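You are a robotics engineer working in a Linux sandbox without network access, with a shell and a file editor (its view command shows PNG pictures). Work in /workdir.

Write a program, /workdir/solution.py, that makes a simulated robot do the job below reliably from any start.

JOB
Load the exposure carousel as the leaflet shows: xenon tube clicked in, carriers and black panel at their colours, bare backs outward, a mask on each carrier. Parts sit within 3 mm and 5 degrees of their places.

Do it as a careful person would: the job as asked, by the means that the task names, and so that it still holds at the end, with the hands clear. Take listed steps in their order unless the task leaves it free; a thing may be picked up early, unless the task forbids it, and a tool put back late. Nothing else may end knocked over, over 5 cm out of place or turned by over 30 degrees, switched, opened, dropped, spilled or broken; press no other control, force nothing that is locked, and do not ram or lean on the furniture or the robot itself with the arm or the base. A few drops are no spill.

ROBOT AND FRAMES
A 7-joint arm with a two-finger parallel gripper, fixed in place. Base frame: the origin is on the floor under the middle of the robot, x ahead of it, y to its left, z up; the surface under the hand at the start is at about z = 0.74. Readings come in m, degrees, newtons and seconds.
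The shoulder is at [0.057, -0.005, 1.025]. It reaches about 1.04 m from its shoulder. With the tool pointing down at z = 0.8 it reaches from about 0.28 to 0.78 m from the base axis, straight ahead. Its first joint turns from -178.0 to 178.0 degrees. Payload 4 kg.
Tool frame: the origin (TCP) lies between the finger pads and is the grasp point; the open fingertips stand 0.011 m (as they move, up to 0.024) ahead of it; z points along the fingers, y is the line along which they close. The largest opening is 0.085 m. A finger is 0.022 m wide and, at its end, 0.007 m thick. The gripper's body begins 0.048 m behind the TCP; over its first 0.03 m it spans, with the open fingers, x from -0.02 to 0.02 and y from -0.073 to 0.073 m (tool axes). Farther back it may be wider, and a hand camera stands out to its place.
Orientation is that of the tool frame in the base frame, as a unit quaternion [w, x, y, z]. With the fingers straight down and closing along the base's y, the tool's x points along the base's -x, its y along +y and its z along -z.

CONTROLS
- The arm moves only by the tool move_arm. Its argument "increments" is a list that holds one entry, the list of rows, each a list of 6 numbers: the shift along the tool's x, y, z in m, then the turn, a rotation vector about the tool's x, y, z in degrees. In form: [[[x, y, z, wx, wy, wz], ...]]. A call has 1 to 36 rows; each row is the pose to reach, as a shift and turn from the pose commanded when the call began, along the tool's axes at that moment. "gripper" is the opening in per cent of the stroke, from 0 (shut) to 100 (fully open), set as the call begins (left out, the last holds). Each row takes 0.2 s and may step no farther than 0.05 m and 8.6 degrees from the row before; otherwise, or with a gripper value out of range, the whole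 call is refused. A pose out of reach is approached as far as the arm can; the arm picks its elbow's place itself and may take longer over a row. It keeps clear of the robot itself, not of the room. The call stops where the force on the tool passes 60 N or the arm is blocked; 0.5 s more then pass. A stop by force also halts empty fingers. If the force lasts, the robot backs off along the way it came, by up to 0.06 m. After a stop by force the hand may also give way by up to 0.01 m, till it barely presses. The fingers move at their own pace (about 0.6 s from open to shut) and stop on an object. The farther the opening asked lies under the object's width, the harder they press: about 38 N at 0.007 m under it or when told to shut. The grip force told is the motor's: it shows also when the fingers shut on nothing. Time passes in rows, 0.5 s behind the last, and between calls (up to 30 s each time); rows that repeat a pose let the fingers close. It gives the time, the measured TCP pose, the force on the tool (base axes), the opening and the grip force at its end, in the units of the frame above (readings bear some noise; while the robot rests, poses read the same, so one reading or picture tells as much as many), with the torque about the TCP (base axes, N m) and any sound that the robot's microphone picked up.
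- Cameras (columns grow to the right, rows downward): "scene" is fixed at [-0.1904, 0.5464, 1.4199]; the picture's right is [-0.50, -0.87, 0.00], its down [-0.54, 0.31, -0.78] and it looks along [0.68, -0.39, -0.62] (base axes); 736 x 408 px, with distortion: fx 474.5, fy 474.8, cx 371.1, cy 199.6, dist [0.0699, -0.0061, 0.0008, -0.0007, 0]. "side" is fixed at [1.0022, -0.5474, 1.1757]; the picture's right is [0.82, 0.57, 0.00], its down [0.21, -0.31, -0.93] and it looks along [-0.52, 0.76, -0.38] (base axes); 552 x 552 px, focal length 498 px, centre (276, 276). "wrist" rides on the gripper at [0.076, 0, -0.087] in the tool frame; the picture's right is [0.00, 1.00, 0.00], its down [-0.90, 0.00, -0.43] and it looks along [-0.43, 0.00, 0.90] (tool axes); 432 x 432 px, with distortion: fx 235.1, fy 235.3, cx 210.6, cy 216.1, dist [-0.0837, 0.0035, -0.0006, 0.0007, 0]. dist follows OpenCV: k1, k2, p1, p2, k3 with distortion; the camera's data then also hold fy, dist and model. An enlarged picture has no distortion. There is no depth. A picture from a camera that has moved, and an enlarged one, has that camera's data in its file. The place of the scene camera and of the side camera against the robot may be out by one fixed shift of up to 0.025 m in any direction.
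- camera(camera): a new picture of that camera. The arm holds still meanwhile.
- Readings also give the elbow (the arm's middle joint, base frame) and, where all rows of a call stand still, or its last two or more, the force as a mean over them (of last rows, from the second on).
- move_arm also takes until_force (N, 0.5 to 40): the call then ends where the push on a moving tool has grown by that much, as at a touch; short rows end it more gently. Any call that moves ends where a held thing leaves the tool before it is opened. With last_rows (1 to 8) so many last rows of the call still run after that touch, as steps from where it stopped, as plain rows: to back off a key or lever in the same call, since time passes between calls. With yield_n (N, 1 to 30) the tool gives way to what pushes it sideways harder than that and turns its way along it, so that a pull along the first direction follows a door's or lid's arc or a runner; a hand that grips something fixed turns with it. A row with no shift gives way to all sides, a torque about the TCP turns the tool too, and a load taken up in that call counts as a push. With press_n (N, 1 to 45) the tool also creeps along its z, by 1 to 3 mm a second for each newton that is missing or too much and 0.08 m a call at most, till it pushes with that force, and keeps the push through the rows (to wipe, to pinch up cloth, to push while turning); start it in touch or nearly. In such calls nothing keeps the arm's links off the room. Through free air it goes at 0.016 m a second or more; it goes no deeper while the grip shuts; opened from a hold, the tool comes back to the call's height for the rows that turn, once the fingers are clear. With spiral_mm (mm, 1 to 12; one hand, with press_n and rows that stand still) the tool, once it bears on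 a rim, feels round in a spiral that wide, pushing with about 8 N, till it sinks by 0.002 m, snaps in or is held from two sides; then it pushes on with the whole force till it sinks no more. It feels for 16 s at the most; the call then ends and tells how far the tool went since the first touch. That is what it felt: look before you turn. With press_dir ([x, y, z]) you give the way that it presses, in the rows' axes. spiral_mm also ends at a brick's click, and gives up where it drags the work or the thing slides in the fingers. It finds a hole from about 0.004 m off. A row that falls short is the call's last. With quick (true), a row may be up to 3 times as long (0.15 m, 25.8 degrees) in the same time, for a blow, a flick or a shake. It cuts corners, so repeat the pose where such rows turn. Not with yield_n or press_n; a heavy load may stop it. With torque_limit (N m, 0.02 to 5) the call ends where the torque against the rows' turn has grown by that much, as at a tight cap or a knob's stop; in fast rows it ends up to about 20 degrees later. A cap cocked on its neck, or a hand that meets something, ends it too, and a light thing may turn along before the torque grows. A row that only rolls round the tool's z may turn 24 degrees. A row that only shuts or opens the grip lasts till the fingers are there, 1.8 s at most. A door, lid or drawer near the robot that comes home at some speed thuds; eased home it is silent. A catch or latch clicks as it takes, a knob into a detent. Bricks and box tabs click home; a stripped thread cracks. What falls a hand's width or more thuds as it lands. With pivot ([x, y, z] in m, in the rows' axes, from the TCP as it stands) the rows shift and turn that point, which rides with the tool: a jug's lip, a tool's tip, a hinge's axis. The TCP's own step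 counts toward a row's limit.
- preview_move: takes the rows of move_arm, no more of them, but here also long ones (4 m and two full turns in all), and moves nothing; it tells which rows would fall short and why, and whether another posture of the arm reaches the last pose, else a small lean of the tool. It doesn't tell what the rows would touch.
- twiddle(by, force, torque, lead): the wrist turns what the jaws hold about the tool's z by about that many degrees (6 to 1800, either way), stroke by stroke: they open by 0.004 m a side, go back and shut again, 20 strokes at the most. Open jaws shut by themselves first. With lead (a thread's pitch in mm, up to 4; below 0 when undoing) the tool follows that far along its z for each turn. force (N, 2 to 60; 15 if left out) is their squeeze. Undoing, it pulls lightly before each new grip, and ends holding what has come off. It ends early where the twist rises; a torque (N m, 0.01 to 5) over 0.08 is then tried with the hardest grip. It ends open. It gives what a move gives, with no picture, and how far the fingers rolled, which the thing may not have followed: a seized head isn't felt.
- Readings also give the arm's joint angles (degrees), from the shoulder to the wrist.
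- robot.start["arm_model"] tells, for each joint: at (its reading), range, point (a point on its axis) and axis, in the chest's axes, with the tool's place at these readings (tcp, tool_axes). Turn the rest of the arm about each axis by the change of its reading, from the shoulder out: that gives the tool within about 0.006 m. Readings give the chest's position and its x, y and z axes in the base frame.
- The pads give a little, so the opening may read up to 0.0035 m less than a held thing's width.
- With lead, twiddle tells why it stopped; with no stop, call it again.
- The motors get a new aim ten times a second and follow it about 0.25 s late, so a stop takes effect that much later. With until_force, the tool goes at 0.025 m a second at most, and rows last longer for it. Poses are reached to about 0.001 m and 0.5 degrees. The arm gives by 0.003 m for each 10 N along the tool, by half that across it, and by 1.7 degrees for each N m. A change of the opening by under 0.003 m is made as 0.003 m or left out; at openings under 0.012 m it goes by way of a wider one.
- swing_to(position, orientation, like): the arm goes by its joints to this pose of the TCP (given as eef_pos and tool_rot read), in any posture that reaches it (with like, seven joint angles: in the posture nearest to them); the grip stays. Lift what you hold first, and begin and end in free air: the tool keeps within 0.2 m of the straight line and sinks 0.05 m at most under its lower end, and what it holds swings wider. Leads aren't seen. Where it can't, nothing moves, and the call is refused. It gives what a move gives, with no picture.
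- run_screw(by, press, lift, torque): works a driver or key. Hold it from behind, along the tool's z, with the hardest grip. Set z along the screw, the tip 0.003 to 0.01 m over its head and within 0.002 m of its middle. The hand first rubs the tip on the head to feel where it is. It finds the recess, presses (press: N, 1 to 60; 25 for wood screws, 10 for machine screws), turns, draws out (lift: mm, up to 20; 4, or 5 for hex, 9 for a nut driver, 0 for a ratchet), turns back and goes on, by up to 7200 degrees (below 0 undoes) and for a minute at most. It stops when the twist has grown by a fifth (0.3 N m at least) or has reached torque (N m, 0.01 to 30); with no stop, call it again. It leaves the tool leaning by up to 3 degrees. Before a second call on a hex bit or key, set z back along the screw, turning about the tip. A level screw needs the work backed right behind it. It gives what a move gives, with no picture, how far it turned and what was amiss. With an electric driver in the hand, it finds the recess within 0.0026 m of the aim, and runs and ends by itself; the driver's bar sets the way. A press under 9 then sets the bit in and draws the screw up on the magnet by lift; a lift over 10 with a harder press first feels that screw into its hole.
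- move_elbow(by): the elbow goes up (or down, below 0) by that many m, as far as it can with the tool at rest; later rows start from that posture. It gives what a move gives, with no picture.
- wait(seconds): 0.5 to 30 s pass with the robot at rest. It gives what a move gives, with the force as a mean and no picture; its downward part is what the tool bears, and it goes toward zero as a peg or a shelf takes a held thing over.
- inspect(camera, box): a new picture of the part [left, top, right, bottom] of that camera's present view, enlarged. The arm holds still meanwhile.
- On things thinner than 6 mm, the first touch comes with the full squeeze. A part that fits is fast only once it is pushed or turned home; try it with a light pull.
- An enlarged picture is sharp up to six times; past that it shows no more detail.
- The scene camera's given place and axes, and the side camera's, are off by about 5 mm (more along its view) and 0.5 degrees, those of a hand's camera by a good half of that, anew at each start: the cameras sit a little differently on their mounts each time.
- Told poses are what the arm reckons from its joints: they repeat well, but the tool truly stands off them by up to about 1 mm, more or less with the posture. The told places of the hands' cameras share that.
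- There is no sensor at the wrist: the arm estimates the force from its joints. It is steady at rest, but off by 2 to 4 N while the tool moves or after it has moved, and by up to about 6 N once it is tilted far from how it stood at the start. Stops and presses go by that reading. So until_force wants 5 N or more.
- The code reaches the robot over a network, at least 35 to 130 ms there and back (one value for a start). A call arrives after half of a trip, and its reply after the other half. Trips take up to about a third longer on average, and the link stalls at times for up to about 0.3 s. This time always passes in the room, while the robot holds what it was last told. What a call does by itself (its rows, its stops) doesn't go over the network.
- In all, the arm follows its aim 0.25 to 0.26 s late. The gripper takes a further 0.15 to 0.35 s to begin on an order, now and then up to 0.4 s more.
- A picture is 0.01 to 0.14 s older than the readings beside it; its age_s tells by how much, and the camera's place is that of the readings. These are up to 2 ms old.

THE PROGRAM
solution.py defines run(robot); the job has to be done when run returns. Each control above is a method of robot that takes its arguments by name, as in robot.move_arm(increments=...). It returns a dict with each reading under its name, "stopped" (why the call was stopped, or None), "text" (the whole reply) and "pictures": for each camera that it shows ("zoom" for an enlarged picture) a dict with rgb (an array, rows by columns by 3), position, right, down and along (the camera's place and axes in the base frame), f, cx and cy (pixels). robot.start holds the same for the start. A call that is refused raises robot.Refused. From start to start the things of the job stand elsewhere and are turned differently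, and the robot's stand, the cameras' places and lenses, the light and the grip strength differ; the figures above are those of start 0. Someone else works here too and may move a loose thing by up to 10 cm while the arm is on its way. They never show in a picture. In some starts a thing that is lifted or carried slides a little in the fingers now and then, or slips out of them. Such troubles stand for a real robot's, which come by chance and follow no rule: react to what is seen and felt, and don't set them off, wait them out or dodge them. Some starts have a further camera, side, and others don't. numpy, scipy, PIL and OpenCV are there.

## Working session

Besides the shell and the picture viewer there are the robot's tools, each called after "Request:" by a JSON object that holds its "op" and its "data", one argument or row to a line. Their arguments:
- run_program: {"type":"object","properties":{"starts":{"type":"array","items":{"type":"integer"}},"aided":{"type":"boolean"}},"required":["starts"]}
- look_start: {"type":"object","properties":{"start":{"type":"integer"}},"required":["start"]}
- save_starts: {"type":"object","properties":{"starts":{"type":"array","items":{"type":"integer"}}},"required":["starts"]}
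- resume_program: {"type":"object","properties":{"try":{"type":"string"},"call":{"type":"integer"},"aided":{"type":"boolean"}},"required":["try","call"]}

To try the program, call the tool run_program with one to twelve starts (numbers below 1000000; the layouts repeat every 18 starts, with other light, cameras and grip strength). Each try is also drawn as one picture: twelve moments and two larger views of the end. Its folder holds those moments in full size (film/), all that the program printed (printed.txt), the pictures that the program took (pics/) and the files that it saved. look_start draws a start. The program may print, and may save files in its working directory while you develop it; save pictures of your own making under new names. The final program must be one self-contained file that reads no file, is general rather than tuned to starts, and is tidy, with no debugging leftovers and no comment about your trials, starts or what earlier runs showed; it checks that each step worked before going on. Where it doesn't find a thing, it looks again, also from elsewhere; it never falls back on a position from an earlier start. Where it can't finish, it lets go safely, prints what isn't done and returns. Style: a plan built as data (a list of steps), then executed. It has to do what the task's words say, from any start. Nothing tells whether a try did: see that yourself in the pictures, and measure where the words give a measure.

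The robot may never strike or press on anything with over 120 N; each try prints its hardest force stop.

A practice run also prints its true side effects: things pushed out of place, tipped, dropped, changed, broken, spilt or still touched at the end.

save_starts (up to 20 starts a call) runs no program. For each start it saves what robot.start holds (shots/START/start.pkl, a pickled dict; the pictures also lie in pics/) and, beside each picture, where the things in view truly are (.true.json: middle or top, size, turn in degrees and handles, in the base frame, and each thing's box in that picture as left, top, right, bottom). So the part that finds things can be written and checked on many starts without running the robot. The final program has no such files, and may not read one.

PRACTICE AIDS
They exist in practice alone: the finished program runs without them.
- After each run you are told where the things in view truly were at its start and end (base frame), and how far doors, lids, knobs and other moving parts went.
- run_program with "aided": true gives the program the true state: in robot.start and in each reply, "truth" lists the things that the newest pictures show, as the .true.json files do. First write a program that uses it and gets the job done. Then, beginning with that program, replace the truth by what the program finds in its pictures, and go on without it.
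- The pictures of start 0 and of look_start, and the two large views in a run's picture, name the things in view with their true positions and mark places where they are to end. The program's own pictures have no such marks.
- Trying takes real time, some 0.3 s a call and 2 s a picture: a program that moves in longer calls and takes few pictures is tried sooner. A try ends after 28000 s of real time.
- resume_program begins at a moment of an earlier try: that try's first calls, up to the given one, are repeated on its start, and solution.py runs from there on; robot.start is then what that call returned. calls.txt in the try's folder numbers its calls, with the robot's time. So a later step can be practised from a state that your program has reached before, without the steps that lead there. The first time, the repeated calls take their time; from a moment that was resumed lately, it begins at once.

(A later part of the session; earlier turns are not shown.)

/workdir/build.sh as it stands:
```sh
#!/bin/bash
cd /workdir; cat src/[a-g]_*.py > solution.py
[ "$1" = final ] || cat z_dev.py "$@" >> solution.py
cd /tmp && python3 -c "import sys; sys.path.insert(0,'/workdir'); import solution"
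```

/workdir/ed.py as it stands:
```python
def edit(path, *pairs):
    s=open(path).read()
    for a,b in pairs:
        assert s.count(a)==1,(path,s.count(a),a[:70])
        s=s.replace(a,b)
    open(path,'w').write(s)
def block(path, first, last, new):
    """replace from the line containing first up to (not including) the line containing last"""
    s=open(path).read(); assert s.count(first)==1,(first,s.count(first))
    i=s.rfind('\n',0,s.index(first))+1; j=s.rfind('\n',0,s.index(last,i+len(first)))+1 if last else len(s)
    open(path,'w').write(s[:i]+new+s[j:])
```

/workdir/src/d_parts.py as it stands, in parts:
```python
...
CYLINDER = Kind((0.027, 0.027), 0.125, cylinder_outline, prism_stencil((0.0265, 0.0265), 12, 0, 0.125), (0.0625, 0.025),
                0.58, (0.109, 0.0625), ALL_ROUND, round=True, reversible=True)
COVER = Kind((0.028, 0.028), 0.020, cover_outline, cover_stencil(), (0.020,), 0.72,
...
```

```bash
cd /workdir; python3 - <<'E'
from ed import edit
edit('src/d_parts.py',("                0.58, (0.109, 0.0625)","                0.50, (0.109, 0.0625)"))
E
./build.sh; cp -r src old/src_ctx10a; cat z_dev.py; cat lg.sh
```

```text
import json, time, functools, traceback
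LOG=open('log.txt','w')
def desc(T): return None if T is None else ((T[:3,3]*1000).round(1).tolist(), Rotation.from_matrix(T[:3,:3]).as_euler('xyz',True).round(1).tolist())
def log(*a):
    print(*[np.round(x,4).tolist() if isinstance(x,np.ndarray) else (round(float(x),4) if isinstance(x,float) else x) for x in a],file=LOG,flush=True)
TAG=[]; ST={}; CAP=[1300]
class Rec:
    def __init__(s,r): s.r=r; s.start=r.start; s.Refused=r.Refused; s.n=0; s.truth=r.start.get('truth'); s.f=open('rec.jsonl','w'); json.dump(s.truth,open('truth0.json','w'))
    def __getattr__(s,name):
        def call(**kw):
            t=time.time(); s.n+=1
            if s.n>CAP[0]: raise SystemError('call cap')
            try: rep=getattr(s.r,name)(**kw)
            except s.Refused as e: log('REFUSED',s.n,name,str(e)[:400]); s.n-=1; raise
            if rep.get('truth'): s.truth=rep['truth']
            extra={k:v for k,v in rep.items() if k not in('text','truth','pictures','chest position','chest axes','elbow')}
            J=ST.get('job'); state=None
            if name=='inspect' and J: state=dict(tool=J.arm.tool,opening=J.arm.opening,held=J.held,mount=J.camera.mount,car=J.bench.carousel,rack=J.bench.rack,labels=J.bench.labels,ground=J.bench.stood,parts=[(p.name,p.frame,p.step is not None) for p in J.bench.parts])
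            s.f.write(json.dumps(dict(n=s.n,name=name,tag='/'.join(TAG),kw=kw if name!='move_arm' else None,rep=extra,state=state,truth=rep.get('truth') if name=='inspect' else None),default=lambda o:np.asarray(o).tolist())+'\n'); s.f.flush()
            if name!='inspect':
                odd={k:(v[:60] if isinstance(v,str) else v) for k,v in extra.items() if k not in('time','eef_pos','tool_rot','wrist_force','moment','grip_width','gripper_force','joint angles','mean force',"joints allow a turn about the tool's z of") and v is not None and not k.startswith('stopped in')}
                log('    ',s.n,name[:5],len(kw.get('increments',[[]])[0]),{k:round(v,1) for k,v in kw.items() if k not in('increments','position','orientation','like','press_dir')} or '',rep.get('time'),rep.get('eef_pos'),rep.get('wrist_force'),rep.get('grip_width'),rep.get('gripper_force'),[round(j) for j in rep.get('joint angles',[])],odd or '')
            return rep
        return call
def truth_of(part):
    T=ST['rec'].truth
    if not T or part.frame is None: return ''
    key={'mask':'cover mask','cover':'filter cover','cylinder':'filter cyl','tube':'xenon'}.get(part.name,part.name)
    T=[t for t in T if t['name'].startswith(key)]
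    if not T: return 'unseen'
    t=min(T,key=lambda t:length(np.array(t['centre'])-part.middle()))
    return 'TRUE-EST %s yaw %s/%.1f tilt %s'%(((np.array(t['centre'])-part.middle())*1000).round(1).tolist(),t['yaw'],bearing(part.frame[:3,0]),'%s/%.0f'%(t['tilt'],angle_between(part.frame[:3,2],UP)))
def trace(cls,name,before=None,after=None):
    f=getattr(cls,name)
    @functools.wraps(f)
    def g(self,*a,**k):
        TAG.append("t" if name=="transfer" else name if name!="perform" else str(a[0]).replace(' to the ','>').replace(' slot','')); t=time.process_time()
        try:
            if before: log(name,ST['rec'].n,*before(self,*a,**k))
            r=f(self,*a,**k)
            if after: log(name,ST['rec'].n,'->',*after(self,r,*a,**k),'cpu %.1f'%(time.process_time()-t))
            return r
        except Trouble as e:
            if not getattr(e,'told',0): log('!!',ST['rec'].n,'/'.join(TAG),e); e.told=1
            raise
        finally: TAG.pop()
    setattr(cls,name,g)
trace(Job,'perform',before=lambda J,s:['=====',s])
trace(Job,'measure_carousel',after=lambda J,r,c:[r,desc(J.bench.carousel),desc(J.camera.mount)])
trace(Job,'take_stock',after=lambda J,r,*a,**k:[[(p.name,None) for p in J.bench.loose() if p.frame is None],[(p.name,desc(p.frame)) for p in J.bench.loose() if p.frame is not None and not p.upright()]])
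trace(Bench,'next_move',after=lambda B,m,s:['DRAG',m.part.name,round(m.cost,1),desc(m.tool),m.way] if isinstance(m,Drag) else [m.grip.part.name,'cost %.1f+%.1f'%(m.grip.cost,m.cost-m.grip.cost),'spot',round(m.grip.pads[2,3],3),'side',round(bearing(m.grip.pads[:3,0])),'tilt %.0f'%slant(m.grip.hold),'slant %.0f/%.0f'%(slant(m.grip.part.frame@m.grip.flip@m.grip.hold),slant(m.place.frame@m.grip.hold)),'open',m.grip.opening,'rel',m.release,'final' if m.place.final else ('STAGE',desc(m.place.frame)),'from',desc(m.grip.part.frame)[0]])
trace(Job,'examine',after=lambda J,r,g:[truth_of(g.part)])
trace(Job,'search',after=lambda J,r,p,s:[p.name,desc(p.frame),truth_of(p)])
trace(Job,'candidates',after=lambda J,r,p,v,s:[len(v),[(round(float(a),2),[int(x) for x in 1000*carry(f,p.kind.height/2*UP)],int(angle_between(f[:3,2],UP))) for a,f in r[:3]]])
trace(Job,'review'); trace(Job,'drag'); trace(Job,'look_over',after=lambda J,r,s:[desc(J.bench.rack),[(p.name,truth_of(p)) for p in J.bench.parts if p.kind is CARRIER and p.frame is not None and not p.upright() and p.frame[2,2]>.98]])
for n in ('pick','put','take_aim','put_back','click_in','measure_hold'): trace(Job,n)
trace(Job,'enter',after=lambda J,r,*a:[r])
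trace(Job,'lower',after=lambda J,r,*a:[r])
trace(Job,'confirm',after=lambda J,r,p,s,t:[p.name,r,'' if p.step or not r else 'LEANS',truth_of(p)]); trace(Job,'transfer')
_fit=fit_edges
def fit_edges(views,outline,frame,*a,**k):
    f,s=_fit(views,outline,frame,*a,**k); log('  fit',ST['rec'].n,TAG[-1],round(s,2),*desc(inverse(frame)@f)); return f,s
_init=Job.__init__
def _i(self,robot): _init(self,robot); ST['job']=self
Job.__init__=_i
_run=run
def run(robot):
    ST['rec']=Rec(robot)
    try: _run(ST['rec'])
    except SystemError: log('CAP'); _print('call cap')
    except Exception: log('CRASH',traceback.format_exc()); raise
_print=print
def print(*a,**k):
    if k or not str(a[0]).endswith('again.'): _print(*a,**k)
#!/bin/bash
# mishaps and what followed
awk '/^!!|^FORCED|^GIVE|^REFUSED|^CRASH/{on=1} /^perform/{on=0; p=$0} on&&/^(!!|FORCED|GIVE|REFUSED|CRASH|search|candidates|next_move|examine|confirm|enter)/{print}' $1/log.txt | sed 's/ cpu .*//; s/, / /g; s/TRUE-EST/T/; s/it slipped out of the fingers/slip/' | cut -c1-${2:-170}
```

Request:
{"op": "run_program", "data": {
  "starts": [124,125,126,127,128,129,130,131,132,133,134,135]
}}

```text
start 124: the program ran to its end; ended at 853 s after 637 calls; force stops 0; side effects: none; picture: runs/017_start124/film.png
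truly, at the start (base frame, m): red specimen carrier middle [0.327, 0.404, 0.81], turned -70.0 degrees; cover mask middle [0.493, 0.057, 0.759], turned -145.0 degrees; yellow specimen carrier middle [0.229, 0.438, 0.81], turned -70.0 degrees; cover mask middle [0.569, -0.018, 0.759], turned -26.0 degrees; green specimen carrier middle [0.281, 0.527, 0.81], turned -70.0 degrees; cover mask middle [0.648, 0.004, 0.759], turned -59.0 degrees; blue specimen carrier middle [0.252, 0.376, 0.81], turned -70.0 degrees; cover mask middle [0.684, 0.217, 0.759], turned -103.0 degrees; purple specimen carrier middle [0.35, 0.342, 0.81], turned -70.0 degrees; cover mask middle [0.685, 0.139, 0.759], turned -47.0 degrees; orange specimen carrier middle [0.304, 0.465, 0.81], turned -70.0 degrees; cover mask middle [0.746, -0.108, 0.759], turned 176.0 degrees; black panel middle [0.206, 0.499, 0.81], turned -70.0 degrees; filter cylinder middle [0.779, 0.193, 0.802], turned -94.0 degrees; filter cover middle [0.583, 0.092, 0.75], turned -126.0 degrees; xenon tube middle [0.275, 0.314, 0.806], turned -70.0 degrees
truly, at the end (base frame, m): red specimen carrier middle [0.494, 0.211, 0.81], turned 135.0 degrees; cover mask middle [0.557, 0.19, 0.785], turned -173.0 degrees; yellow specimen carrier middle [0.556, 0.189, 0.81], turned -173.0 degrees; cover mask middle [0.507, 0.329, 0.785], turned 32.0 degrees; green specimen carrier middle [0.613, 0.225, 0.81], turned -122.0 degrees; cover mask middle [0.62, 0.29, 0.785], turned 109.0 degrees; blue specimen carrier middle [0.62, 0.29, 0.81], turned -71.0 degrees; cover mask middle [0.494, 0.211, 0.785], turned -45.0 degrees; purple specimen carrier middle [0.573, 0.337, 0.81], turned -19.0 degrees; cover mask middle [0.613, 0.226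, 0.785], turned 58.0 degrees; orange specimen carrier middle [0.507, 0.329, 0.81], turned 32.0 degrees; cover mask middle [0.574, 0.337, 0.785], turned 161.0 degrees; black panel middle [0.472, 0.274, 0.81], turned 84.0 degrees; filter cylinder middle [0.548, 0.265, 0.812], turned 172.0 degrees; filter cover middle [0.547, 0.264, 0.877], turned -177.0 degrees; xenon tube middle [0.548, 0.265, 0.806], turned 169.0 degrees
The carousel is loaded.

start 125: the program ran to its end; ended at 802 s after 621 calls; force stops 0; side effects: none; picture: runs/017_start125/film.png
truly, at the start (base frame, m): red specimen carrier middle [0.298, 0.541, 0.81], turned -23.0 degrees; cover mask middle [0.516, 0.065, 0.759], turned -83.0 degrees; yellow specimen carrier middle [0.206, 0.492, 0.81], turned -23.0 degrees; cover mask middle [0.532, 0.0, 0.759], turned 17.0 degrees; green specimen carrier middle [0.176, 0.592, 0.81], turned -23.0 degrees; cover mask middle [0.604, -0.036, 0.759], turned 55.0 degrees; blue specimen carrier middle [0.267, 0.467, 0.81], turned -23.0 degrees; cover mask middle [0.448, 0.066, 0.759], turned -40.0 degrees; purple specimen carrier middle [0.358, 0.515, 0.81], turned -23.0 degrees; cover mask middle [0.722, 0.033, 0.759], turned 84.0 degrees; orange specimen carrier middle [0.237, 0.566, 0.81], turned -23.0 degrees; cover mask middle [0.616, -0.101, 0.759], turned -155.0 degrees; black panel middle [0.145, 0.518, 0.81], turned -23.0 degrees; filter cylinder middle [0.624, 0.277, 0.802], turned 138.0 degrees; filter cover middle [0.748, 0.133, 0.75], turned -106.0 degrees; xenon tube middle [0.328, 0.441, 0.806], turned -23.0 degrees
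truly, at the end (base frame, m): red specimen carrier middle [0.388, 0.247, 0.81], turned 135.0 degrees; cover mask middle [0.467, 0.373, 0.785], turned 162.0 degrees; yellow specimen carrier middle [0.45, 0.225, 0.81], turned -174.0 degrees; cover mask middle [0.401, 0.365, 0.785], turned 33.0 degrees; green specimen carrier middle [0.506, 0.26, 0.81], turned -122.0 degrees; cover mask middle [0.388, 0.248, 0.785], turned 135.0 degrees; blue specimen carrier middle [0.514, 0.326, 0.81], turned -71.0 degrees; cover mask middle [0.45, 0.226, 0.785], turned 7.0 degrees; purple specimen carrier middle [0.467, 0.373, 0.81], turned -20.0 degrees; cover mask middle [0.514, 0.326, 0.785], turned -70.0 degrees; orange specimen carrier middle [0.401, 0.365, 0.81], turned 32.0 degrees; cover mask middle [0.506, 0.26, 0.785], turned -122.0 degrees; black panel middle [0.366, 0.309, 0.81], turned 84.0 degrees; filter cylinder middle [0.441, 0.3, 0.812], turned -44.0 degrees; filter cover middle [0.441, 0.299, 0.877], turned 120.0 degrees; xenon tube middle [0.442, 0.301, 0.806], turned 169.0 degrees
The carousel is loaded.

start 126: the program ran to its end; ended at 968 s after 689 calls; force stops 0; side effects: none; picture: runs/017_start126/film.png
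truly, at the start (base frame, m): red specimen carrier middle [0.35, 0.389, 0.81], turned -64.0 degrees; cover mask middle [0.665, 0.032, 0.759], turned 93.0 degrees; yellow specimen carrier middle [0.249, 0.413, 0.81], turned -64.0 degrees; cover mask middle [0.628, -0.066, 0.759], turned -52.0 degrees; green specimen carrier middle [0.291, 0.508, 0.81], turned -64.0 degrees; cover mask middle [0.723, -0.11, 0.759], turned -71.0 degrees; blue specimen carrier middle [0.278, 0.354, 0.81], turned -64.0 degrees; cover mask middle [0.517, 0.067, 0.759], turned 69.0 degrees; purple specimen carrier middle [0.379, 0.33, 0.81], turned -64.0 degrees; cover mask middle [0.711, -0.033, 0.759], turned 40.0 degrees; orange specimen carrier middle [0.321, 0.448, 0.81], turned -64.0 degrees; cover mask middle [0.809, -0.077, 0.759], turned -87.0 degrees; black panel middle [0.22, 0.472, 0.81], turned -64.0 degrees; filter cylinder middle [0.813, 0.173, 0.802], turned -89.0 degrees; filter cover middle [0.799, 0.047, 0.75], turned 139.0 degrees; xenon tube middle [0.308, 0.295, 0.806], turned -64.0 degrees
truly, at the end (base frame, m): red specimen carrier middle [0.53, 0.176, 0.81], turned 135.0 degrees; cover mask middle [0.647, 0.189, 0.785], turned 57.0 degrees; yellow specimen carrier middle [0.592, 0.154, 0.81], turned -174.0 degrees; cover mask middle [0.591, 0.154, 0.785], turned 6.0 degrees; green specimen carrier middle [0.647, 0.189, 0.81], turned -123.0 degrees; cover mask middle [0.543, 0.294, 0.785], turned -148.0 degrees; blue specimen carrier middle [0.655, 0.255, 0.81], turned -71.0 degrees; cover mask middle [0.655, 0.255, 0.785], turned -71.0 degrees; purple specimen carrier middle [0.609, 0.302, 0.81], turned -19.0 degrees; cover mask middle [0.53, 0.176, 0.785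], turned 135.0 degrees; orange specimen carrier middle [0.543, 0.294, 0.81], turned 32.0 degrees; cover mask middle [0.609, 0.301, 0.785], turned 161.0 degrees; black panel middle [0.507, 0.239, 0.81], turned 83.0 degrees; filter cylinder middle [0.583, 0.23, 0.812], turned -145.0 degrees; filter cover middle [0.582, 0.23, 0.877], turned 125.0 degrees; xenon tube middle [0.583, 0.23, 0.806], turned 168.0 degrees
The carousel is loaded.

start 127: the program ran to its end; ended at 769 s after 623 calls; force stops 0; side effects: none; picture: runs/017_start127/film.png
truly, at the start (base frame, m): red specimen carrier middle [0.302, 0.515, 0.81], turned -26.0 degrees; cover mask middle [0.537, 0.099, 0.759], turned -171.0 degrees; yellow specimen carrier middle [0.208, 0.472, 0.81], turned -26.0 degrees; cover mask middle [0.737, 0.097, 0.759], turned -127.0 degrees; green specimen carrier middle [0.184, 0.572, 0.81], turned -26.0 degrees; cover mask middle [0.668, 0.103, 0.759], turned -18.0 degrees; blue specimen carrier middle [0.267, 0.443, 0.81], turned -26.0 degrees; cover mask middle [0.618, 0.221, 0.759], turned 81.0 degrees; purple specimen carrier middle [0.362, 0.486, 0.81], turned -26.0 degrees; cover mask middle [0.72, 0.226, 0.759], turned 59.0 degrees; orange specimen carrier middle [0.243, 0.543, 0.81], turned -26.0 degrees; cover mask middle [0.628, 0.008, 0.759], turned -99.0 degrees; black panel middle [0.149, 0.5, 0.81], turned -26.0 degrees; filter cylinder middle [0.662, -0.072, 0.802], turned 20.0 degrees; filter cover middle [0.504, 0.178, 0.75], turned 165.0 degrees; xenon tube middle [0.327, 0.414, 0.806], turned -26.0 degrees
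truly, at the end (base frame, m): red specimen carrier middle [0.494, 0.282, 0.81], turned 135.0 degrees; cover mask middle [0.613, 0.295, 0.785], turned -122.0 degrees; yellow specimen carrier middle [0.557, 0.26, 0.81], turned -174.0 degrees; cover mask middle [0.508, 0.4, 0.785], turned -148.0 degrees; green specimen carrier middle [0.612, 0.295, 0.81], turned -122.0 degrees; cover mask middle [0.556, 0.26, 0.785], turned 7.0 degrees; blue specimen carrier middle [0.62, 0.361, 0.81], turned -70.0 degrees; cover mask middle [0.493, 0.282, 0.785], turned 135.0 degrees; purple specimen carrier middle [0.573, 0.408, 0.81], turned -19.0 degrees; cover mask middle [0.572, 0.408, 0.785], turned -19.0 degrees; orange specimen carrier middle [0.507, 0.401, 0.81], turned 32.0 degrees; cover mask middle [0.62, 0.361, 0.785], turned 110.0 degrees; black panel middle [0.473, 0.344, 0.81], turned 84.0 degrees; filter cylinder middle [0.548, 0.336, 0.812], turned -87.0 degrees; filter cover middle [0.548, 0.336, 0.877], turned 155.0 degrees; xenon tube middle [0.548, 0.336, 0.806], turned -71.0 degrees
The carousel is loaded.

start 128: the program ran to its end; ended at 775 s after 615 calls; force stops 0; side effects: none; picture: runs/017_start128/film.png
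truly, at the start (base frame, m): red specimen carrier middle [0.351, 0.624, 0.81], turned -49.0 degrees; cover mask middle [0.498, 0.169, 0.759], turned -44.0 degrees; yellow specimen carrier middle [0.247, 0.622, 0.81], turned -49.0 degrees; cover mask middle [0.597, 0.117, 0.759], turned -141.0 degrees; green specimen carrier middle [0.265, 0.724, 0.81], turned -49.0 degrees; cover mask middle [0.661, 0.046, 0.759], turned -136.0 degrees; blue specimen carrier middle [0.29, 0.572, 0.81], turned -49.0 degrees; cover mask middle [0.369, 0.265, 0.759], turned 169.0 degrees; purple specimen carrier middle [0.394, 0.574, 0.81], turned -49.0 degrees; cover mask middle [0.431, 0.204, 0.759], turned -126.0 degrees; orange specimen carrier middle [0.308, 0.674, 0.81], turned -49.0 degrees; cover mask middle [0.761, 0.18, 0.759], turned -43.0 degrees; black panel middle [0.204, 0.672, 0.81], turned -49.0 degrees; filter cylinder middle [0.645, 0.28, 0.802], turned 1.0 degrees; filter cover middle [0.798, 0.262, 0.75], turned 108.0 degrees; xenon tube middle [0.333, 0.522, 0.806], turned -49.0 degrees
truly, at the end (base frame, m): red specimen carrier middle [0.424, 0.352, 0.81], turned 135.0 degrees; cover mask middle [0.486, 0.331, 0.785], turned -173.0 degrees; yellow specimen carrier middle [0.485, 0.331, 0.81], turned -173.0 degrees; cover mask middle [0.437, 0.47, 0.785], turned -147.0 degrees; green specimen carrier middle [0.541, 0.366, 0.81], turned -122.0 degrees; cover mask middle [0.541, 0.366, 0.785], turned -122.0 degrees; blue specimen carrier middle [0.55, 0.431, 0.81], turned -70.0 degrees; cover mask middle [0.549, 0.431, 0.785], turned -70.0 degrees; purple specimen carrier middle [0.503, 0.478, 0.81], turned -19.0 degrees; cover mask middle [0.424, 0.352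, 0.785], turned -44.0 degrees; orange specimen carrier middle [0.437, 0.47, 0.81], turned 32.0 degrees; cover mask middle [0.503, 0.478, 0.785], turned -19.0 degrees; black panel middle [0.401, 0.415, 0.81], turned 84.0 degrees; filter cylinder middle [0.476, 0.407, 0.812], turned 158.0 degrees; filter cover middle [0.475, 0.407, 0.877], turned 169.0 degrees; xenon tube middle [0.477, 0.407, 0.806], turned 169.0 degrees
The carousel is loaded.

start 129: the program ran to its end; ended at 2477 s after 1300 calls; force stops 0; side effects: none; picture: runs/017_start129/film.png
truly, at the start (base frame, m): red specimen carrier middle [0.333, 0.411, 0.81], turned -21.0 degrees; cover mask middle [0.597, 0.047, 0.759], turned 140.0 degrees; yellow specimen carrier middle [0.243, 0.359, 0.81], turned -21.0 degrees; cover mask middle [0.673, -0.103, 0.759], turned -158.0 degrees; green specimen carrier middle [0.21, 0.457, 0.81], turned -21.0 degrees; cover mask middle [0.734, -0.152, 0.759], turned 173.0 degrees; blue specimen carrier middle [0.305, 0.336, 0.81], turned -21.0 degrees; cover mask middle [0.54, 0.028, 0.759], turned 90.0 degrees; purple specimen carrier middle [0.395, 0.388, 0.81], turned -21.0 degrees; cover mask middle [0.731, -0.005, 0.759], turned 8.0 degrees; orange specimen carrier middle [0.271, 0.434, 0.81], turned -21.0 degrees; cover mask middle [0.779, -0.105, 0.759], turned 126.0 degrees; black panel middle [0.181, 0.382, 0.81], turned -21.0 degrees; filter cylinder middle [0.762, 0.189, 0.802], turned -36.0 degrees; filter cover middle [0.844, -0.058, 0.75], turned -138.0 degrees; xenon tube middle [0.367, 0.313, 0.806], turned -21.0 degrees
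truly, at the end (base frame, m): red specimen carrier middle [0.53, 0.176, 0.81], turned 135.0 degrees; cover mask middle [0.597, 0.047, 0.759], turned 140.0 degrees; yellow specimen carrier middle [0.591, 0.154, 0.81], turned -173.0 degrees; cover mask middle [0.673, -0.103, 0.759], turned -158.0 degrees; green specimen carrier middle [0.648, 0.189, 0.81], turned -122.0 degrees; cover mask middle [0.734, -0.152, 0.759], turned 173.0 degrees; blue specimen carrier middle [0.655, 0.255, 0.81], turned 109.0 degrees; cover mask middle [0.54, 0.028, 0.759], turned 90.0 degrees; purple specimen carrier middle [0.608, 0.301, 0.81], turned 161.0 degrees; cover mask middle [0.731, -0.005, 0.759], turned 8.0 degrees; orange specimen carrier middle [0.544, 0.294, 0.81], turned 32.0 degrees; cover mask middle [0.779, -0.105, 0.759], turned 126.0 degrees; black panel middle [0.508, 0.239, 0.81], turned -96.0 degrees; filter cylinder middle [0.583, 0.23, 0.812], turned -123.0 degrees; filter cover middle [0.583, 0.23, 0.877], turned -56.0 degrees; xenon tube middle [0.583, 0.23, 0.806], turned 63.0 degrees
call cap

start 130: the program ran to its end; ended at 865 s after 655 calls; force stops 0; side effects: none; picture: runs/017_start130/film.png
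truly, at the start (base frame, m): red specimen carrier middle [0.349, 0.649, 0.81], turned -38.0 degrees; cover mask middle [0.457, 0.11, 0.759], turned 132.0 degrees; yellow specimen carrier middle [0.247, 0.627, 0.81], turned -38.0 degrees; cover mask middle [0.521, 0.08, 0.759], turned 100.0 degrees; green specimen carrier middle [0.245, 0.731, 0.81], turned -38.0 degrees; cover mask middle [0.537, -0.002, 0.759], turned -4.0 degrees; blue specimen carrier middle [0.299, 0.586, 0.81], turned -38.0 degrees; cover mask middle [0.594, 0.249, 0.759], turned 141.0 degrees; purple specimen carrier middle [0.401, 0.609, 0.81], turned -38.0 degrees; cover mask middle [0.61, 0.155, 0.759], turned 39.0 degrees; orange specimen carrier middle [0.297, 0.69, 0.81], turned -38.0 degrees; cover mask middle [0.677, 0.103, 0.759], turned -147.0 degrees; black panel middle [0.196, 0.668, 0.81], turned -38.0 degrees; filter cylinder middle [0.412, 0.198, 0.802], turned -152.0 degrees; filter cover middle [0.733, 0.257, 0.75], turned 155.0 degrees; xenon tube middle [0.351, 0.546, 0.806], turned -38.0 degrees
truly, at the end (base frame, m): red specimen carrier middle [0.389, 0.317, 0.81], turned 135.0 degrees; cover mask middle [0.401, 0.436, 0.785], turned 33.0 degrees; yellow specimen carrier middle [0.45, 0.295, 0.81], turned -173.0 degrees; cover mask middle [0.468, 0.443, 0.785], turned -20.0 degrees; green specimen carrier middle [0.506, 0.331, 0.81], turned -122.0 degrees; cover mask middle [0.45, 0.295, 0.785], turned 7.0 degrees; blue specimen carrier middle [0.514, 0.397, 0.81], turned -70.0 degrees; cover mask middle [0.506, 0.331, 0.785], turned 60.0 degrees; purple specimen carrier middle [0.467, 0.443, 0.81], turned -19.0 degrees; cover mask middle [0.389, 0.317, 0.785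], turned -45.0 degrees; orange specimen carrier middle [0.401, 0.436, 0.81], turned 33.0 degrees; cover mask middle [0.513, 0.397, 0.785], turned 110.0 degrees; black panel middle [0.366, 0.38, 0.81], turned 83.0 degrees; filter cylinder middle [0.441, 0.371, 0.812], turned 53.0 degrees; filter cover middle [0.441, 0.37, 0.877], turned -127.0 degrees; xenon tube middle [0.442, 0.371, 0.806], turned -142.0 degrees
The carousel is loaded.

start 131: the program ran to its end; ended at 778 s after 629 calls; force stops 0; side effects: none; picture: runs/017_start131/film.png
truly, at the start (base frame, m): red specimen carrier middle [0.354, 0.492, 0.81], turned -53.0 degrees; cover mask middle [0.5, 0.101, 0.759], turned -58.0 degrees; yellow specimen carrier middle [0.251, 0.496, 0.81], turned -53.0 degrees; cover mask middle [0.622, -0.065, 0.759], turned -99.0 degrees; green specimen carrier middle [0.274, 0.597, 0.81], turned -53.0 degrees; cover mask middle [0.72, 0.032, 0.759], turned -111.0 degrees; blue specimen carrier middle [0.291, 0.443, 0.81], turned -53.0 degrees; cover mask middle [0.591, 0.078, 0.759], turned -24.0 degrees; purple specimen carrier middle [0.394, 0.44, 0.81], turned -53.0 degrees; cover mask middle [0.766, 0.139, 0.759], turned 106.0 degrees; orange specimen carrier middle [0.314, 0.544, 0.81], turned -53.0 degrees; cover mask middle [0.686, -0.1, 0.759], turned -37.0 degrees; black panel middle [0.211, 0.548, 0.81], turned -53.0 degrees; filter cylinder middle [0.518, 0.418, 0.802], turned -167.0 degrees; filter cover middle [0.691, 0.185, 0.75], turned -3.0 degrees; xenon tube middle [0.331, 0.391, 0.806], turned -53.0 degrees
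truly, at the end (base frame, m): red specimen carrier middle [0.495, 0.211, 0.81], turned 135.0 degrees; cover mask middle [0.508, 0.33, 0.785], turned -147.0 degrees; yellow specimen carrier middle [0.557, 0.19, 0.81], turned -174.0 degrees; cover mask middle [0.495, 0.211, 0.785], turned -44.0 degrees; green specimen carrier middle [0.613, 0.224, 0.81], turned -122.0 degrees; cover mask middle [0.612, 0.224, 0.785], turned -122.0 degrees; blue specimen carrier middle [0.62, 0.29, 0.81], turned -71.0 degrees; cover mask middle [0.621, 0.29, 0.785], turned 109.0 degrees; purple specimen carrier middle [0.574, 0.337, 0.81], turned -19.0 degrees; cover mask middle [0.573, 0.337, 0.785], turned -19.0 degrees; orange specimen carrier middle [0.508, 0.33, 0.81], turned 32.0 degrees; cover mask middle [0.558, 0.19, 0.785], turned 7.0 degrees; black panel middle [0.472, 0.274, 0.81], turned 84.0 degrees; filter cylinder middle [0.547, 0.265, 0.812], turned -1.0 degrees; filter cover middle [0.546, 0.265, 0.877], turned 169.0 degrees; xenon tube middle [0.548, 0.265, 0.806], turned 169.0 degrees
The carousel is loaded.

start 132: the program ran to its end; ended at 968 s after 726 calls; force stops 0; side effects: none; picture: runs/017_start132/film.png
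truly, at the start (base frame, m): red specimen carrier middle [0.439, 0.495, 0.81], turned -60.0 degrees; cover mask middle [0.61, 0.094, 0.759], turned 40.0 degrees; yellow specimen carrier middle [0.336, 0.513, 0.81], turned -60.0 degrees; cover mask middle [0.614, 0.004, 0.759], turned 129.0 degrees; green specimen carrier middle [0.373, 0.61, 0.81], turned -60.0 degrees; cover mask middle [0.841, -0.078, 0.759], turned 47.0 degrees; blue specimen carrier middle [0.369, 0.456, 0.81], turned -60.0 degrees; cover mask middle [0.742, 0.161, 0.759], turned 96.0 degrees; purple specimen carrier middle [0.471, 0.438, 0.81], turned -60.0 degrees; cover mask middle [0.804, 0.1, 0.759], turned 65.0 degrees; orange specimen carrier middle [0.406, 0.552, 0.81], turned -60.0 degrees; cover mask middle [0.713, 0.048, 0.759], turned -56.0 degrees; black panel middle [0.304, 0.57, 0.81], turned -60.0 degrees; filter cylinder middle [0.695, -0.042, 0.802], turned 6.0 degrees; filter cover middle [0.862, 0.001, 0.75], turned 42.0 degrees; xenon tube middle [0.401, 0.398, 0.806], turned -60.0 degrees
truly, at the end (base frame, m): red specimen carrier middle [0.565, 0.212, 0.81], turned 135.0 degrees; cover mask middle [0.627, 0.189, 0.785], turned 6.0 degrees; yellow specimen carrier middle [0.627, 0.19, 0.81], turned -175.0 degrees; cover mask middle [0.578, 0.329, 0.785], turned -149.0 degrees; green specimen carrier middle [0.683, 0.225, 0.81], turned -122.0 degrees; cover mask middle [0.645, 0.337, 0.785], turned -19.0 degrees; blue specimen carrier middle [0.69, 0.29, 0.81], turned -70.0 degrees; cover mask middle [0.684, 0.225, 0.785], turned 58.0 degrees; purple specimen carrier middle [0.644, 0.337, 0.81], turned -20.0 degrees; cover mask middle [0.691, 0.29, 0.785], turned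 109.0 degrees; orange specimen carrier middle [0.578, 0.329, 0.81], turned 32.0 degrees; cover mask middle [0.565, 0.212, 0.785], turned -44.0 degrees; black panel middle [0.543, 0.274, 0.81], turned 84.0 degrees; filter cylinder middle [0.619, 0.266, 0.812], turned 38.0 degrees; filter cover middle [0.619, 0.267, 0.877], turned 16.0 degrees; xenon tube middle [0.619, 0.265, 0.806], turned 169.0 degrees
The carousel is loaded.

start 133: the program ran to its end; ended at 828 s after 682 calls; force stops 0; side effects: none; picture: runs/017_start133/film.png
truly, at the start (base frame, m): red specimen carrier middle [0.227, 0.515, 0.81], turned -28.0 degrees; cover mask middle [0.459, 0.148, 0.759], turned -139.0 degrees; yellow specimen carrier middle [0.131, 0.475, 0.81], turned -28.0 degrees; cover mask middle [0.403, 0.181, 0.759], turned -56.0 degrees; green specimen carrier middle [0.11, 0.576, 0.81], turned -28.0 degrees; cover mask middle [0.545, 0.075, 0.759], turned 48.0 degrees; blue specimen carrier middle [0.189, 0.444, 0.81], turned -28.0 degrees; cover mask middle [0.481, 0.238, 0.759], turned 63.0 degrees; purple specimen carrier middle [0.285, 0.484, 0.81], turned -28.0 degrees; cover mask middle [0.551, 0.179, 0.759], turned -15.0 degrees; orange specimen carrier middle [0.168, 0.546, 0.81], turned -28.0 degrees; cover mask middle [0.645, 0.088, 0.759], turned -12.0 degrees; black panel middle [0.072, 0.506, 0.81], turned -28.0 degrees; filter cylinder middle [0.624, 0.211, 0.802], turned -165.0 degrees; filter cover middle [0.628, 0.33, 0.75], turned 34.0 degrees; xenon tube middle [0.248, 0.413, 0.806], turned -28.0 degrees
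truly, at the end (base frame, m): red specimen carrier middle [0.389, 0.318, 0.81], turned 135.0 degrees; cover mask middle [0.514, 0.397, 0.785], turned 109.0 degrees; yellow specimen carrier middle [0.451, 0.296, 0.81], turned -174.0 degrees; cover mask middle [0.467, 0.442, 0.785], turned 162.0 degrees; green specimen carrier middle [0.507, 0.331, 0.81], turned -122.0 degrees; cover mask middle [0.402, 0.435, 0.785], turned 32.0 degrees; blue specimen carrier middle [0.514, 0.396, 0.81], turned -71.0 degrees; cover mask middle [0.388, 0.318, 0.785], turned 135.0 degrees; purple specimen carrier middle [0.467, 0.443, 0.81], turned -19.0 degrees; cover mask middle [0.451, 0.296, 0.785], turned 7.0 degrees; orange specimen carrier middle [0.402, 0.435, 0.81], turned 32.0 degrees; cover mask middle [0.507, 0.331, 0.785], turned 57.0 degrees; black panel middle [0.367, 0.38, 0.81], turned 84.0 degrees; filter cylinder middle [0.442, 0.371, 0.812], turned 98.0 degrees; filter cover middle [0.441, 0.37, 0.877], turned -127.0 degrees; xenon tube middle [0.442, 0.371, 0.806], turned 169.0 degrees
The carousel is loaded.

start 134: the program ran to its end; ended at 1082 s after 748 calls; force stops 0; side effects: none; picture: runs/017_start134/film.png
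truly, at the start (base frame, m): red specimen carrier middle [0.274, 0.462, 0.81], turned -68.0 degrees; cover mask middle [0.547, 0.138, 0.759], turned 154.0 degrees; yellow specimen carrier middle [0.175, 0.493, 0.81], turned -68.0 degrees; cover mask middle [0.59, 0.027, 0.759], turned -32.0 degrees; green specimen carrier middle [0.224, 0.585, 0.81], turned -68.0 degrees; cover mask middle [0.701, 0.015, 0.759], turned -111.0 degrees; blue specimen carrier middle [0.199, 0.432, 0.81], turned -68.0 degrees; cover mask middle [0.586, 0.239, 0.759], turned 48.0 degrees; purple specimen carrier middle [0.298, 0.401, 0.81], turned -68.0 degrees; cover mask middle [0.677, 0.228, 0.759], turned 164.0 degrees; orange specimen carrier middle [0.249, 0.523, 0.81], turned -68.0 degrees; cover mask middle [0.628, 0.084, 0.759], turned 25.0 degrees; black panel middle [0.15, 0.555, 0.81], turned -68.0 degrees; filter cylinder middle [0.736, 0.1, 0.802], turned -47.0 degrees; filter cover middle [0.469, 0.093, 0.75], turned 69.0 degrees; xenon tube middle [0.224, 0.371, 0.806], turned -68.0 degrees
truly, at the end (base frame, m): red specimen carrier middle [0.424, 0.281, 0.81], turned 135.0 degrees; cover mask middle [0.437, 0.4, 0.785], turned -149.0 degrees; yellow specimen carrier middle [0.485, 0.26, 0.81], turned -173.0 degrees; cover mask middle [0.549, 0.361, 0.785], turned 109.0 degrees; green specimen carrier middle [0.541, 0.295, 0.81], turned -122.0 degrees; cover mask middle [0.502, 0.408, 0.785], turned 161.0 degrees; blue specimen carrier middle [0.549, 0.361, 0.81], turned -71.0 degrees; cover mask middle [0.424, 0.281, 0.785], turned -45.0 degrees; purple specimen carrier middle [0.502, 0.408, 0.81], turned -19.0 degrees; cover mask middle [0.485, 0.26, 0.785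], turned -173.0 degrees; orange specimen carrier middle [0.437, 0.4, 0.81], turned 32.0 degrees; cover mask middle [0.541, 0.295, 0.785], turned 58.0 degrees; black panel middle [0.401, 0.344, 0.81], turned 84.0 degrees; filter cylinder middle [0.477, 0.335, 0.812], turned -180.0 degrees; filter cover middle [0.476, 0.335, 0.877], turned -94.0 degrees; xenon tube middle [0.477, 0.336, 0.806], turned 41.0 degrees
The carousel is loaded.

start 135: the program ran to its end; ended at 834 s after 637 calls; force stops 0; side effects: none; picture: runs/017_start135/film.png
truly, at the start (base frame, m): red specimen carrier middle [0.444, 0.572, 0.81], turned -55.0 degrees; cover mask middle [0.546, 0.133, 0.759], turned -128.0 degrees; yellow specimen carrier middle [0.34, 0.58, 0.81], turned -55.0 degrees; cover mask middle [0.673, 0.077, 0.759], turned 157.0 degrees; green specimen carrier middle [0.368, 0.68, 0.81], turned -55.0 degrees; cover mask middle [0.713, 0.006, 0.759], turned -27.0 degrees; blue specimen carrier middle [0.378, 0.526, 0.81], turned -55.0 degrees; cover mask middle [0.72, 0.197, 0.759], turned 30.0 degrees; purple specimen carrier middle [0.481, 0.518, 0.81], turned -55.0 degrees; cover mask middle [0.584, 0.041, 0.759], turned -78.0 degrees; orange specimen carrier middle [0.406, 0.626, 0.81], turned -55.0 degrees; cover mask middle [0.756, 0.142, 0.759], turned -98.0 degrees; black panel middle [0.303, 0.635, 0.81], turned -55.0 degrees; filter cylinder middle [0.411, 0.277, 0.802], turned -21.0 degrees; filter cover middle [0.8, 0.226, 0.75], turned -56.0 degrees; xenon tube middle [0.416, 0.472, 0.806], turned -55.0 degrees
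truly, at the end (base frame, m): red specimen carrier middle [0.53, 0.247, 0.81], turned 134.0 degrees; cover mask middle [0.608, 0.373, 0.785], turned 161.0 degrees; yellow specimen carrier middle [0.592, 0.225, 0.81], turned -174.0 degrees; cover mask middle [0.543, 0.365, 0.785], turned -148.0 degrees; green specimen carrier middle [0.648, 0.26, 0.81], turned -122.0 degrees; cover mask middle [0.53, 0.247, 0.785], turned -46.0 degrees; blue specimen carrier middle [0.655, 0.326, 0.81], turned -70.0 degrees; cover mask middle [0.593, 0.225, 0.785], turned 5.0 degrees; purple specimen carrier middle [0.608, 0.372, 0.81], turned -19.0 degrees; cover mask middle [0.648, 0.26, 0.785], turned -122.0 degrees; orange specimen carrier middle [0.543, 0.365, 0.81], turned 32.0 degrees; cover mask middle [0.655, 0.326, 0.785], turned -70.0 degrees; black panel middle [0.508, 0.31, 0.81], turned 83.0 degrees; filter cylinder middle [0.583, 0.301, 0.812], turned 113.0 degrees; filter cover middle [0.582, 0.3, 0.877], turned -69.0 degrees; xenon tube middle [0.583, 0.301, 0.806], turned 169.0 degrees
The carousel is loaded.
```

```bash
cd /workdir; for s in 124 125 126 127 128 130 131 132 133 134 135; do echo "== $s"; ./lg.sh runs/017_start$s 200 | head -30; done
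```

```text
== 124
!! 112 cover>centre/t/examine it is not where it was seen
confirm 117 -> cover False  
candidates 127 -> 4 [(0.86 [650 70 750] 0) (0.86 [651 70 750] 0) (0.85 [651 70 750] 0)]
candidates 135 -> 6 [(0.89 [651 70 750] 0) (0.89 [651 69 750] 0) (0.89 [651 70 750] 0)]
search 135 -> cover ([651.5 70.1 740.0] [0.0 0.0 -82.6]) 
next_move 135 -> cover cost 0.0+0.2 spot 0.02 side 120 tilt 0 slant 0/0 open 0.072 rel 0.0 final from [651.5 70.1 740.0]
examine 142 -> 
enter 166 -> True
confirm 170 -> cover True  
== 125
== 126
!! 196 blue>blue/t/put slip
confirm 201 -> blue False  
candidates 209 -> 4 [(0.7 [282 354 809] 3) (0.68 [279 353 810] 0) (0.68 [279 353 810] 0)]
candidates 217 -> 6 [(0.66 [279 353 810] 0) (0.66 [279 353 810] 0) (0.66 [279 353 810] 0)]
search 217 -> blue ([279.9 353.6 750.0] [-0.0 0.0 -63.9]) 
next_move 217 -> blue cost 2.7+2.6 spot 0.102 side 90 tilt 0 slant 0/0 open 0.052 rel 0.0 final from [279.9 353.6 750.0]
examine 223 -> 
enter 246 -> True
confirm 250 -> blue True  
!! 458 mask>orange/t/put slip
confirm 463 -> mask False  
candidates 471 -> 4 [(0.63 [463 157 760] 175) (0.62 [462 157 758] 176) (0.61 [463 157 758] 3)]
candidates 479 -> 6 [(0.7 [463 156 759] 179) (0.7 [463 156 759] 0) (0.7 [463 156 759] 179)]
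search 479 -> mask ([463.7 157.0 778.0] [180.0 -0.0 63.3]) 
next_move 479 -> mask cost 1.5+7.1 spot 0.028 side 0 tilt 15 slant 15/15 open 0.0292 rel 0.042 final from [463.7 157.0 778.0]
examine 485 -> 
enter 512 -> True
confirm 517 -> mask True  
== 127
== 128
== 130
!! 399 mask>red/t/put slip
confirm 404 -> mask False  
candidates 413 -> 4 [(0.6 [402 236 758] 177) (0.6 [402 236 758] 2) (0.59 [402 236 758] 177)]
candidates 421 -> 6 [(0.78 [402 236 759] 179) (0.78 [402 235 759] 179) (0.78 [402 236 759] 0)]
search 421 -> mask ([402.4 236.0 778.0] [180.0 -0.0 -77.4]) 
next_move 421 -> mask cost 1.5+7.1 spot 0.028 side 0 tilt 15 slant 15/15 open 0.0292 rel 0.042 final from [402.4 236.0 778.0]
examine 427 -> 
enter 448 -> True
confirm 453 -> mask True  
== 131
== 132
== 133
== 134
!! 118 cylinder>centre/t/put slip
confirm 123 -> cylinder False  
candidates 131 -> 4 [(0.72 [734 99 802] 179) (0.72 [734 99 802] 0) (0.71 [734 99 802] 179)]
candidates 139 -> 6 [(0.75 [734 99 802] 0) (0.74 [734 99 802] 179) (0.74 [734 99 802] 0)]
search 139 -> cylinder ([734.8 99.2 740.0] [-0.0 0.0 -10.3]) 
next_move 139 -> cylinder cost 1.0+12.0 spot 0.109 side 90 tilt 0 slant 0/0 open 0.07 rel 0.0 final from [734.8 99.2 740.0]
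examine 145 -> 
enter 166 -> True
confirm 170 -> cylinder True  
== 135
```

```bash
cd /workdir; ./lg.sh runs/017_start129 200 | head -90
```

```text
!! 69 tube>centre/t/examine it is not where it was seen
candidates 78 -> 4 [(0.37 [367 386 807] 10) (0.35 [371 396 806] 0) (0.35 [371 396 806] 0)]
candidates 86 -> 4 [(0.37 [292 343 867] 89) (0.35 [272 343 856] 88) (0.35 [257 356 867] 89)]
candidates 95 -> 4 [(0.54 [366 311 806] 0) (0.54 [366 311 806] 0) (0.54 [366 311 806] 0)]
candidates 103 -> 6 [(0.63 [366 311 806] 0) (0.63 [366 311 806] 0) (0.63 [366 311 806] 0)]
search 103 -> tube ([366.9 311.9 750.0] [0.0 -0.0 85.2]) 
next_move 103 -> tube cost 0.0+0.0 spot 0.104 side -150 tilt 0 slant 0/0 open 0.032 rel 0.0 final from [366.9 311.9 750.0]
examine 110 -> 
enter 129 -> True
confirm 134 -> tube True  
!! 366 yellow>yellow/t it is not at its seat
confirm 370 -> yellow False  
candidates 378 -> 4 [(0.68 [591 151 810] 4) (0.61 [596 194 879] 113) (0.61 [581 196 879] 110)]
candidates 387 -> 6 [(0.74 [591 150 809] 4) (0.69 [591 154 810] 7) (0.66 [584 197 881] 109)]
search 387 -> yellow ([591.1 154.8 750.1] [4.1 -0.2 9.5]) 
next_move 387 -> yellow cost 0.9+2.6 spot 0.102 side 90 tilt 0 slant 4/0 open 0.061 rel 0.0 final from [591.1 154.8 750.1]
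examine 393 -> 
enter 418 -> True
confirm 422 -> yellow True  
!! 487 red>red/t it is not at its seat
confirm 491 -> red False  
candidates 499 -> 4 [(0.69 [529 176 810] 0) (0.69 [529 176 810] 0) (0.69 [530 176 810] 0)]
candidates 507 -> 6 [(0.74 [530 175 810] 0) (0.74 [530 176 810] 0) (0.72 [529 175 810] 0)]
search 507 -> red ([530.1 176.0 750.0] [0.0 -0.0 -45.4]) 
next_move 507 -> red cost 3.8+5.0 spot 0.102 side 90 tilt 0 slant 0/0 open 0.052 rel 0.0 final from [530.1 176.0 750.0]
examine 513 -> 
enter 536 -> True
confirm 541 -> red True  
!! 580 orange>orange/t it is not at its seat
confirm 584 -> orange False  
candidates 594 -> 4 [(0.7 [542 295 810] 0) (0.69 [542 295 810] 0) (0.69 [542 294 810] 0)]
candidates 602 -> 6 [(0.79 [542 294 810] 0) (0.79 [542 294 810] 0) (0.79 [542 294 810] 0)]
search 602 -> orange ([542.6 294.1 750.0] [-0.0 -0.0 -146.5]) 
next_move 602 -> orange cost 2.7+2.6 spot 0.102 side 90 tilt 0 slant 0/0 open 0.052 rel 0.0 final from [542.6 294.1 750.0]
examine 609 -> 
enter 629 -> True
confirm 633 -> orange True  
!! 672 black>black/t it is not at its seat
confirm 676 -> black False  
candidates 685 -> 4 [(0.57 [508 238 810] 0) (0.57 [508 238 810] 0) (0.56 [508 238 810] 0)]
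candidates 693 -> 6 [(0.57 [508 238 810] 0) (0.57 [508 238 810] 0) (0.57 [508 238 810] 0)]
candidates 701 -> 6 [(0.48 [508 239 810] 0) (0.48 [508 239 810] 0) (0.48 [508 238 810] 0)]
candidates 709 -> 4 [(0.55 [508 238 810] 0) (0.55 [508 239 810] 0) (0.55 [508 238 810] 0)]
candidates 718 -> 6 [(0.56 [508 238 810] 0) (0.56 [508 237 810] 0) (0.56 [508 237 810] 0)]
candidates 726 -> 6 [(0.12 [591 258 772] 90)]
candidates 734 -> 6 [(0.48 [508 238 810] 0) (0.48 [508 239 810] 0) (0.48 [508 237 810] 0)]
candidates 743 -> 4 [(0.47 [700 459 762] 90) (0.45 [692 452 766] 85) (0.45 [701 459 766] 85)]
candidates 751 -> 6 [(0.46 [737 373 800] 6) (0.45 [713 434 802] 12) (0.44 [720 422 803] 13)]
candidates 759 -> 6 [(0.45 [591 204 901] 97) (0.44 [590 201 897] 95) (0.44 [592 211 903] 98)]
candidates 768 -> 4 [(0.55 [700 483 766] 92) (0.48 [638 448 762] 89) (0.48 [637 449 762] 89)]
candidates 776 -> 6 [(0.56 [730 395 767] 97) (0.53 [723 388 768] 96) (0.53 [733 402 769] 95)]
candidates 784 -> 6 [(0.56 [771 445 761] 89) (0.56 [771 458 765] 89) (0.54 [771 452 767] 91)]
candidates 793 -> 4 [(0.5 [228 150 767] 86) (0.47 [234 141 767] 83) (0.43 [305 415 772] 89)]
candidates 801 -> 6 [(0.5 [207 76 763] 91) (0.49 [208 86 764] 91) (0.49 [205 98 767] 95)]
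candidates 810 -> 6 [(0.45 [376 383 813] 9) (0.45 [356 397 829] 164) (0.43 [380 381 812] 16)]
candidates 818 -> 4 [(0.51 [631 85 754] 89) (0.51 [631 85 754] 89) (0.51 [630 86 752] 96)]
candidates 827 -> 6 [(0.59 [563 4 779] 92) (0.59 [565 2 777] 89) (0.59 [562 6 782] 98)]
search 827 -> black ([526.2 -42.0 782.0] [92.5 -7.8 140.7]) 
next_move 827 -> black cost 25.2+6.5 spot 0.08 side 90 tilt 53 slant 41/53 open 0.061 rel 0.0 final from [526.2 -42.0 782.0]
!! 833 black>black/t/examine it is not where it was seen
confirm 838 -> black False  
candidates 846 -> 4 [(0.57 [740 -49 771] 116) (0.57 [633 85 766] 79) (0.53 [716 50 744] 89)]
candidates 854 -> 6 [(0.57 [723 48 759] 75) (0.55 [728 51 754] 80) (0.53 [717 50 744] 89)]
candidates 862 -> 6 [(0.54 [717 50 744] 89) (0.54 [633 87 763] 76) (0.53 [567 0 783] 97)]
candidates 870 -> 6 [(0.61 [730 -56 758] 98) (0.6 [730 -56 755] 94) (0.6 [740 -49 769] 114)]
search 870 -> black ([734.3 -115.8 767.9] [99.2 19.6 -172.9]) 
next_move 870 -> DRAG black 57.8 ([731.8 -80.3 790.7] [180.0 0.0 0.0]) [-0.0021 -0.0199 0.0]
confirm 880 -> black False  
candidates 889 -> 4 [(0.57 [723 48 744] 89) (0.57 [727 49 764] 76) (0.57 [721 47 747] 91)]
candidates 898 -> 6 [(0.63 [729 -59 744] 90) (0.63 [738 -56 780] 103) (0.63 [731 -58 762] 79)]
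search 898 -> black ([733.1 -119.0 744.0] [90.0 0.0 -176.7]) 
next_move 898 -> black cost 25.0+1.9 spot 0.102 side 90 tilt 38 slant 53/38 open 0.061 rel 0.0 final from [733.1 -119.0 744.0]
!! 905 black>black/t/examine it is not where it was seen
confirm 910 -> black False  
candidates 918 -> 4 [(0.58 [634 85 744] 90) (0.58 [635 85 744] 89) (0.58 [634 85 744] 90)]
candidates 927 -> 6 [(0.59 [564 7 783] 107) (0.59 [565 5 781] 102) (0.58 [567 6 768] 98)]
candidates 935 -> 6 [(0.53 [618 95 773] 98) (0.53 [616 95 780] 107)]
candidates 943 -> 6 [(0.62 [732 -59 744] 89) (0.62 [732 -59 744] 90) (0.61 [732 -59 744] 90)]
search 943 -> black ([739.9 -119.1 744.0] [90.0 0.0 -173.2]) 
next_move 943 -> black cost 25.4+3.4 spot 0.102 side 90 tilt 45 slant 45/45 open 0.061 rel 0.0 final from [739.9 -119.1 744.0]
!! 949 black>black/t/examine it is not where it was seen
confirm 954 -> black False  
candidates 962 -> 4 [(0.57 [633 86 744] 90) (0.57 [639 81 756] 90) (0.57 [640 82 765] 81)]
candidates 970 -> 6 [(0.58 [724 49 744] 89) (0.57 [724 49 744] 90) (0.55 [567 8 764] 106)]
candidates 978 -> 6 [(0.56 [632 87 765] 75) (0.56 [627 88 763] 83) (0.54 [615 93 790] 115)]
candidates 986 -> 6 [(0.65 [736 -58 768] 88) (0.63 [737 -57 781] 100) (0.63 [734 -57 775] 97)]
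search 986 -> black ([743.8 -118.0 766.9] [88.1 -10.3 -172.6]) 
next_move 986 -> black cost 11.4+2.7 spot 0.102 side 90 tilt 30 slant 59/30 open 0.061 rel 0.0 final from [743.8 -118.0 766.9]
!! 993 black>black/t/examine it is not where it was seen
confirm 998 -> black False  
```

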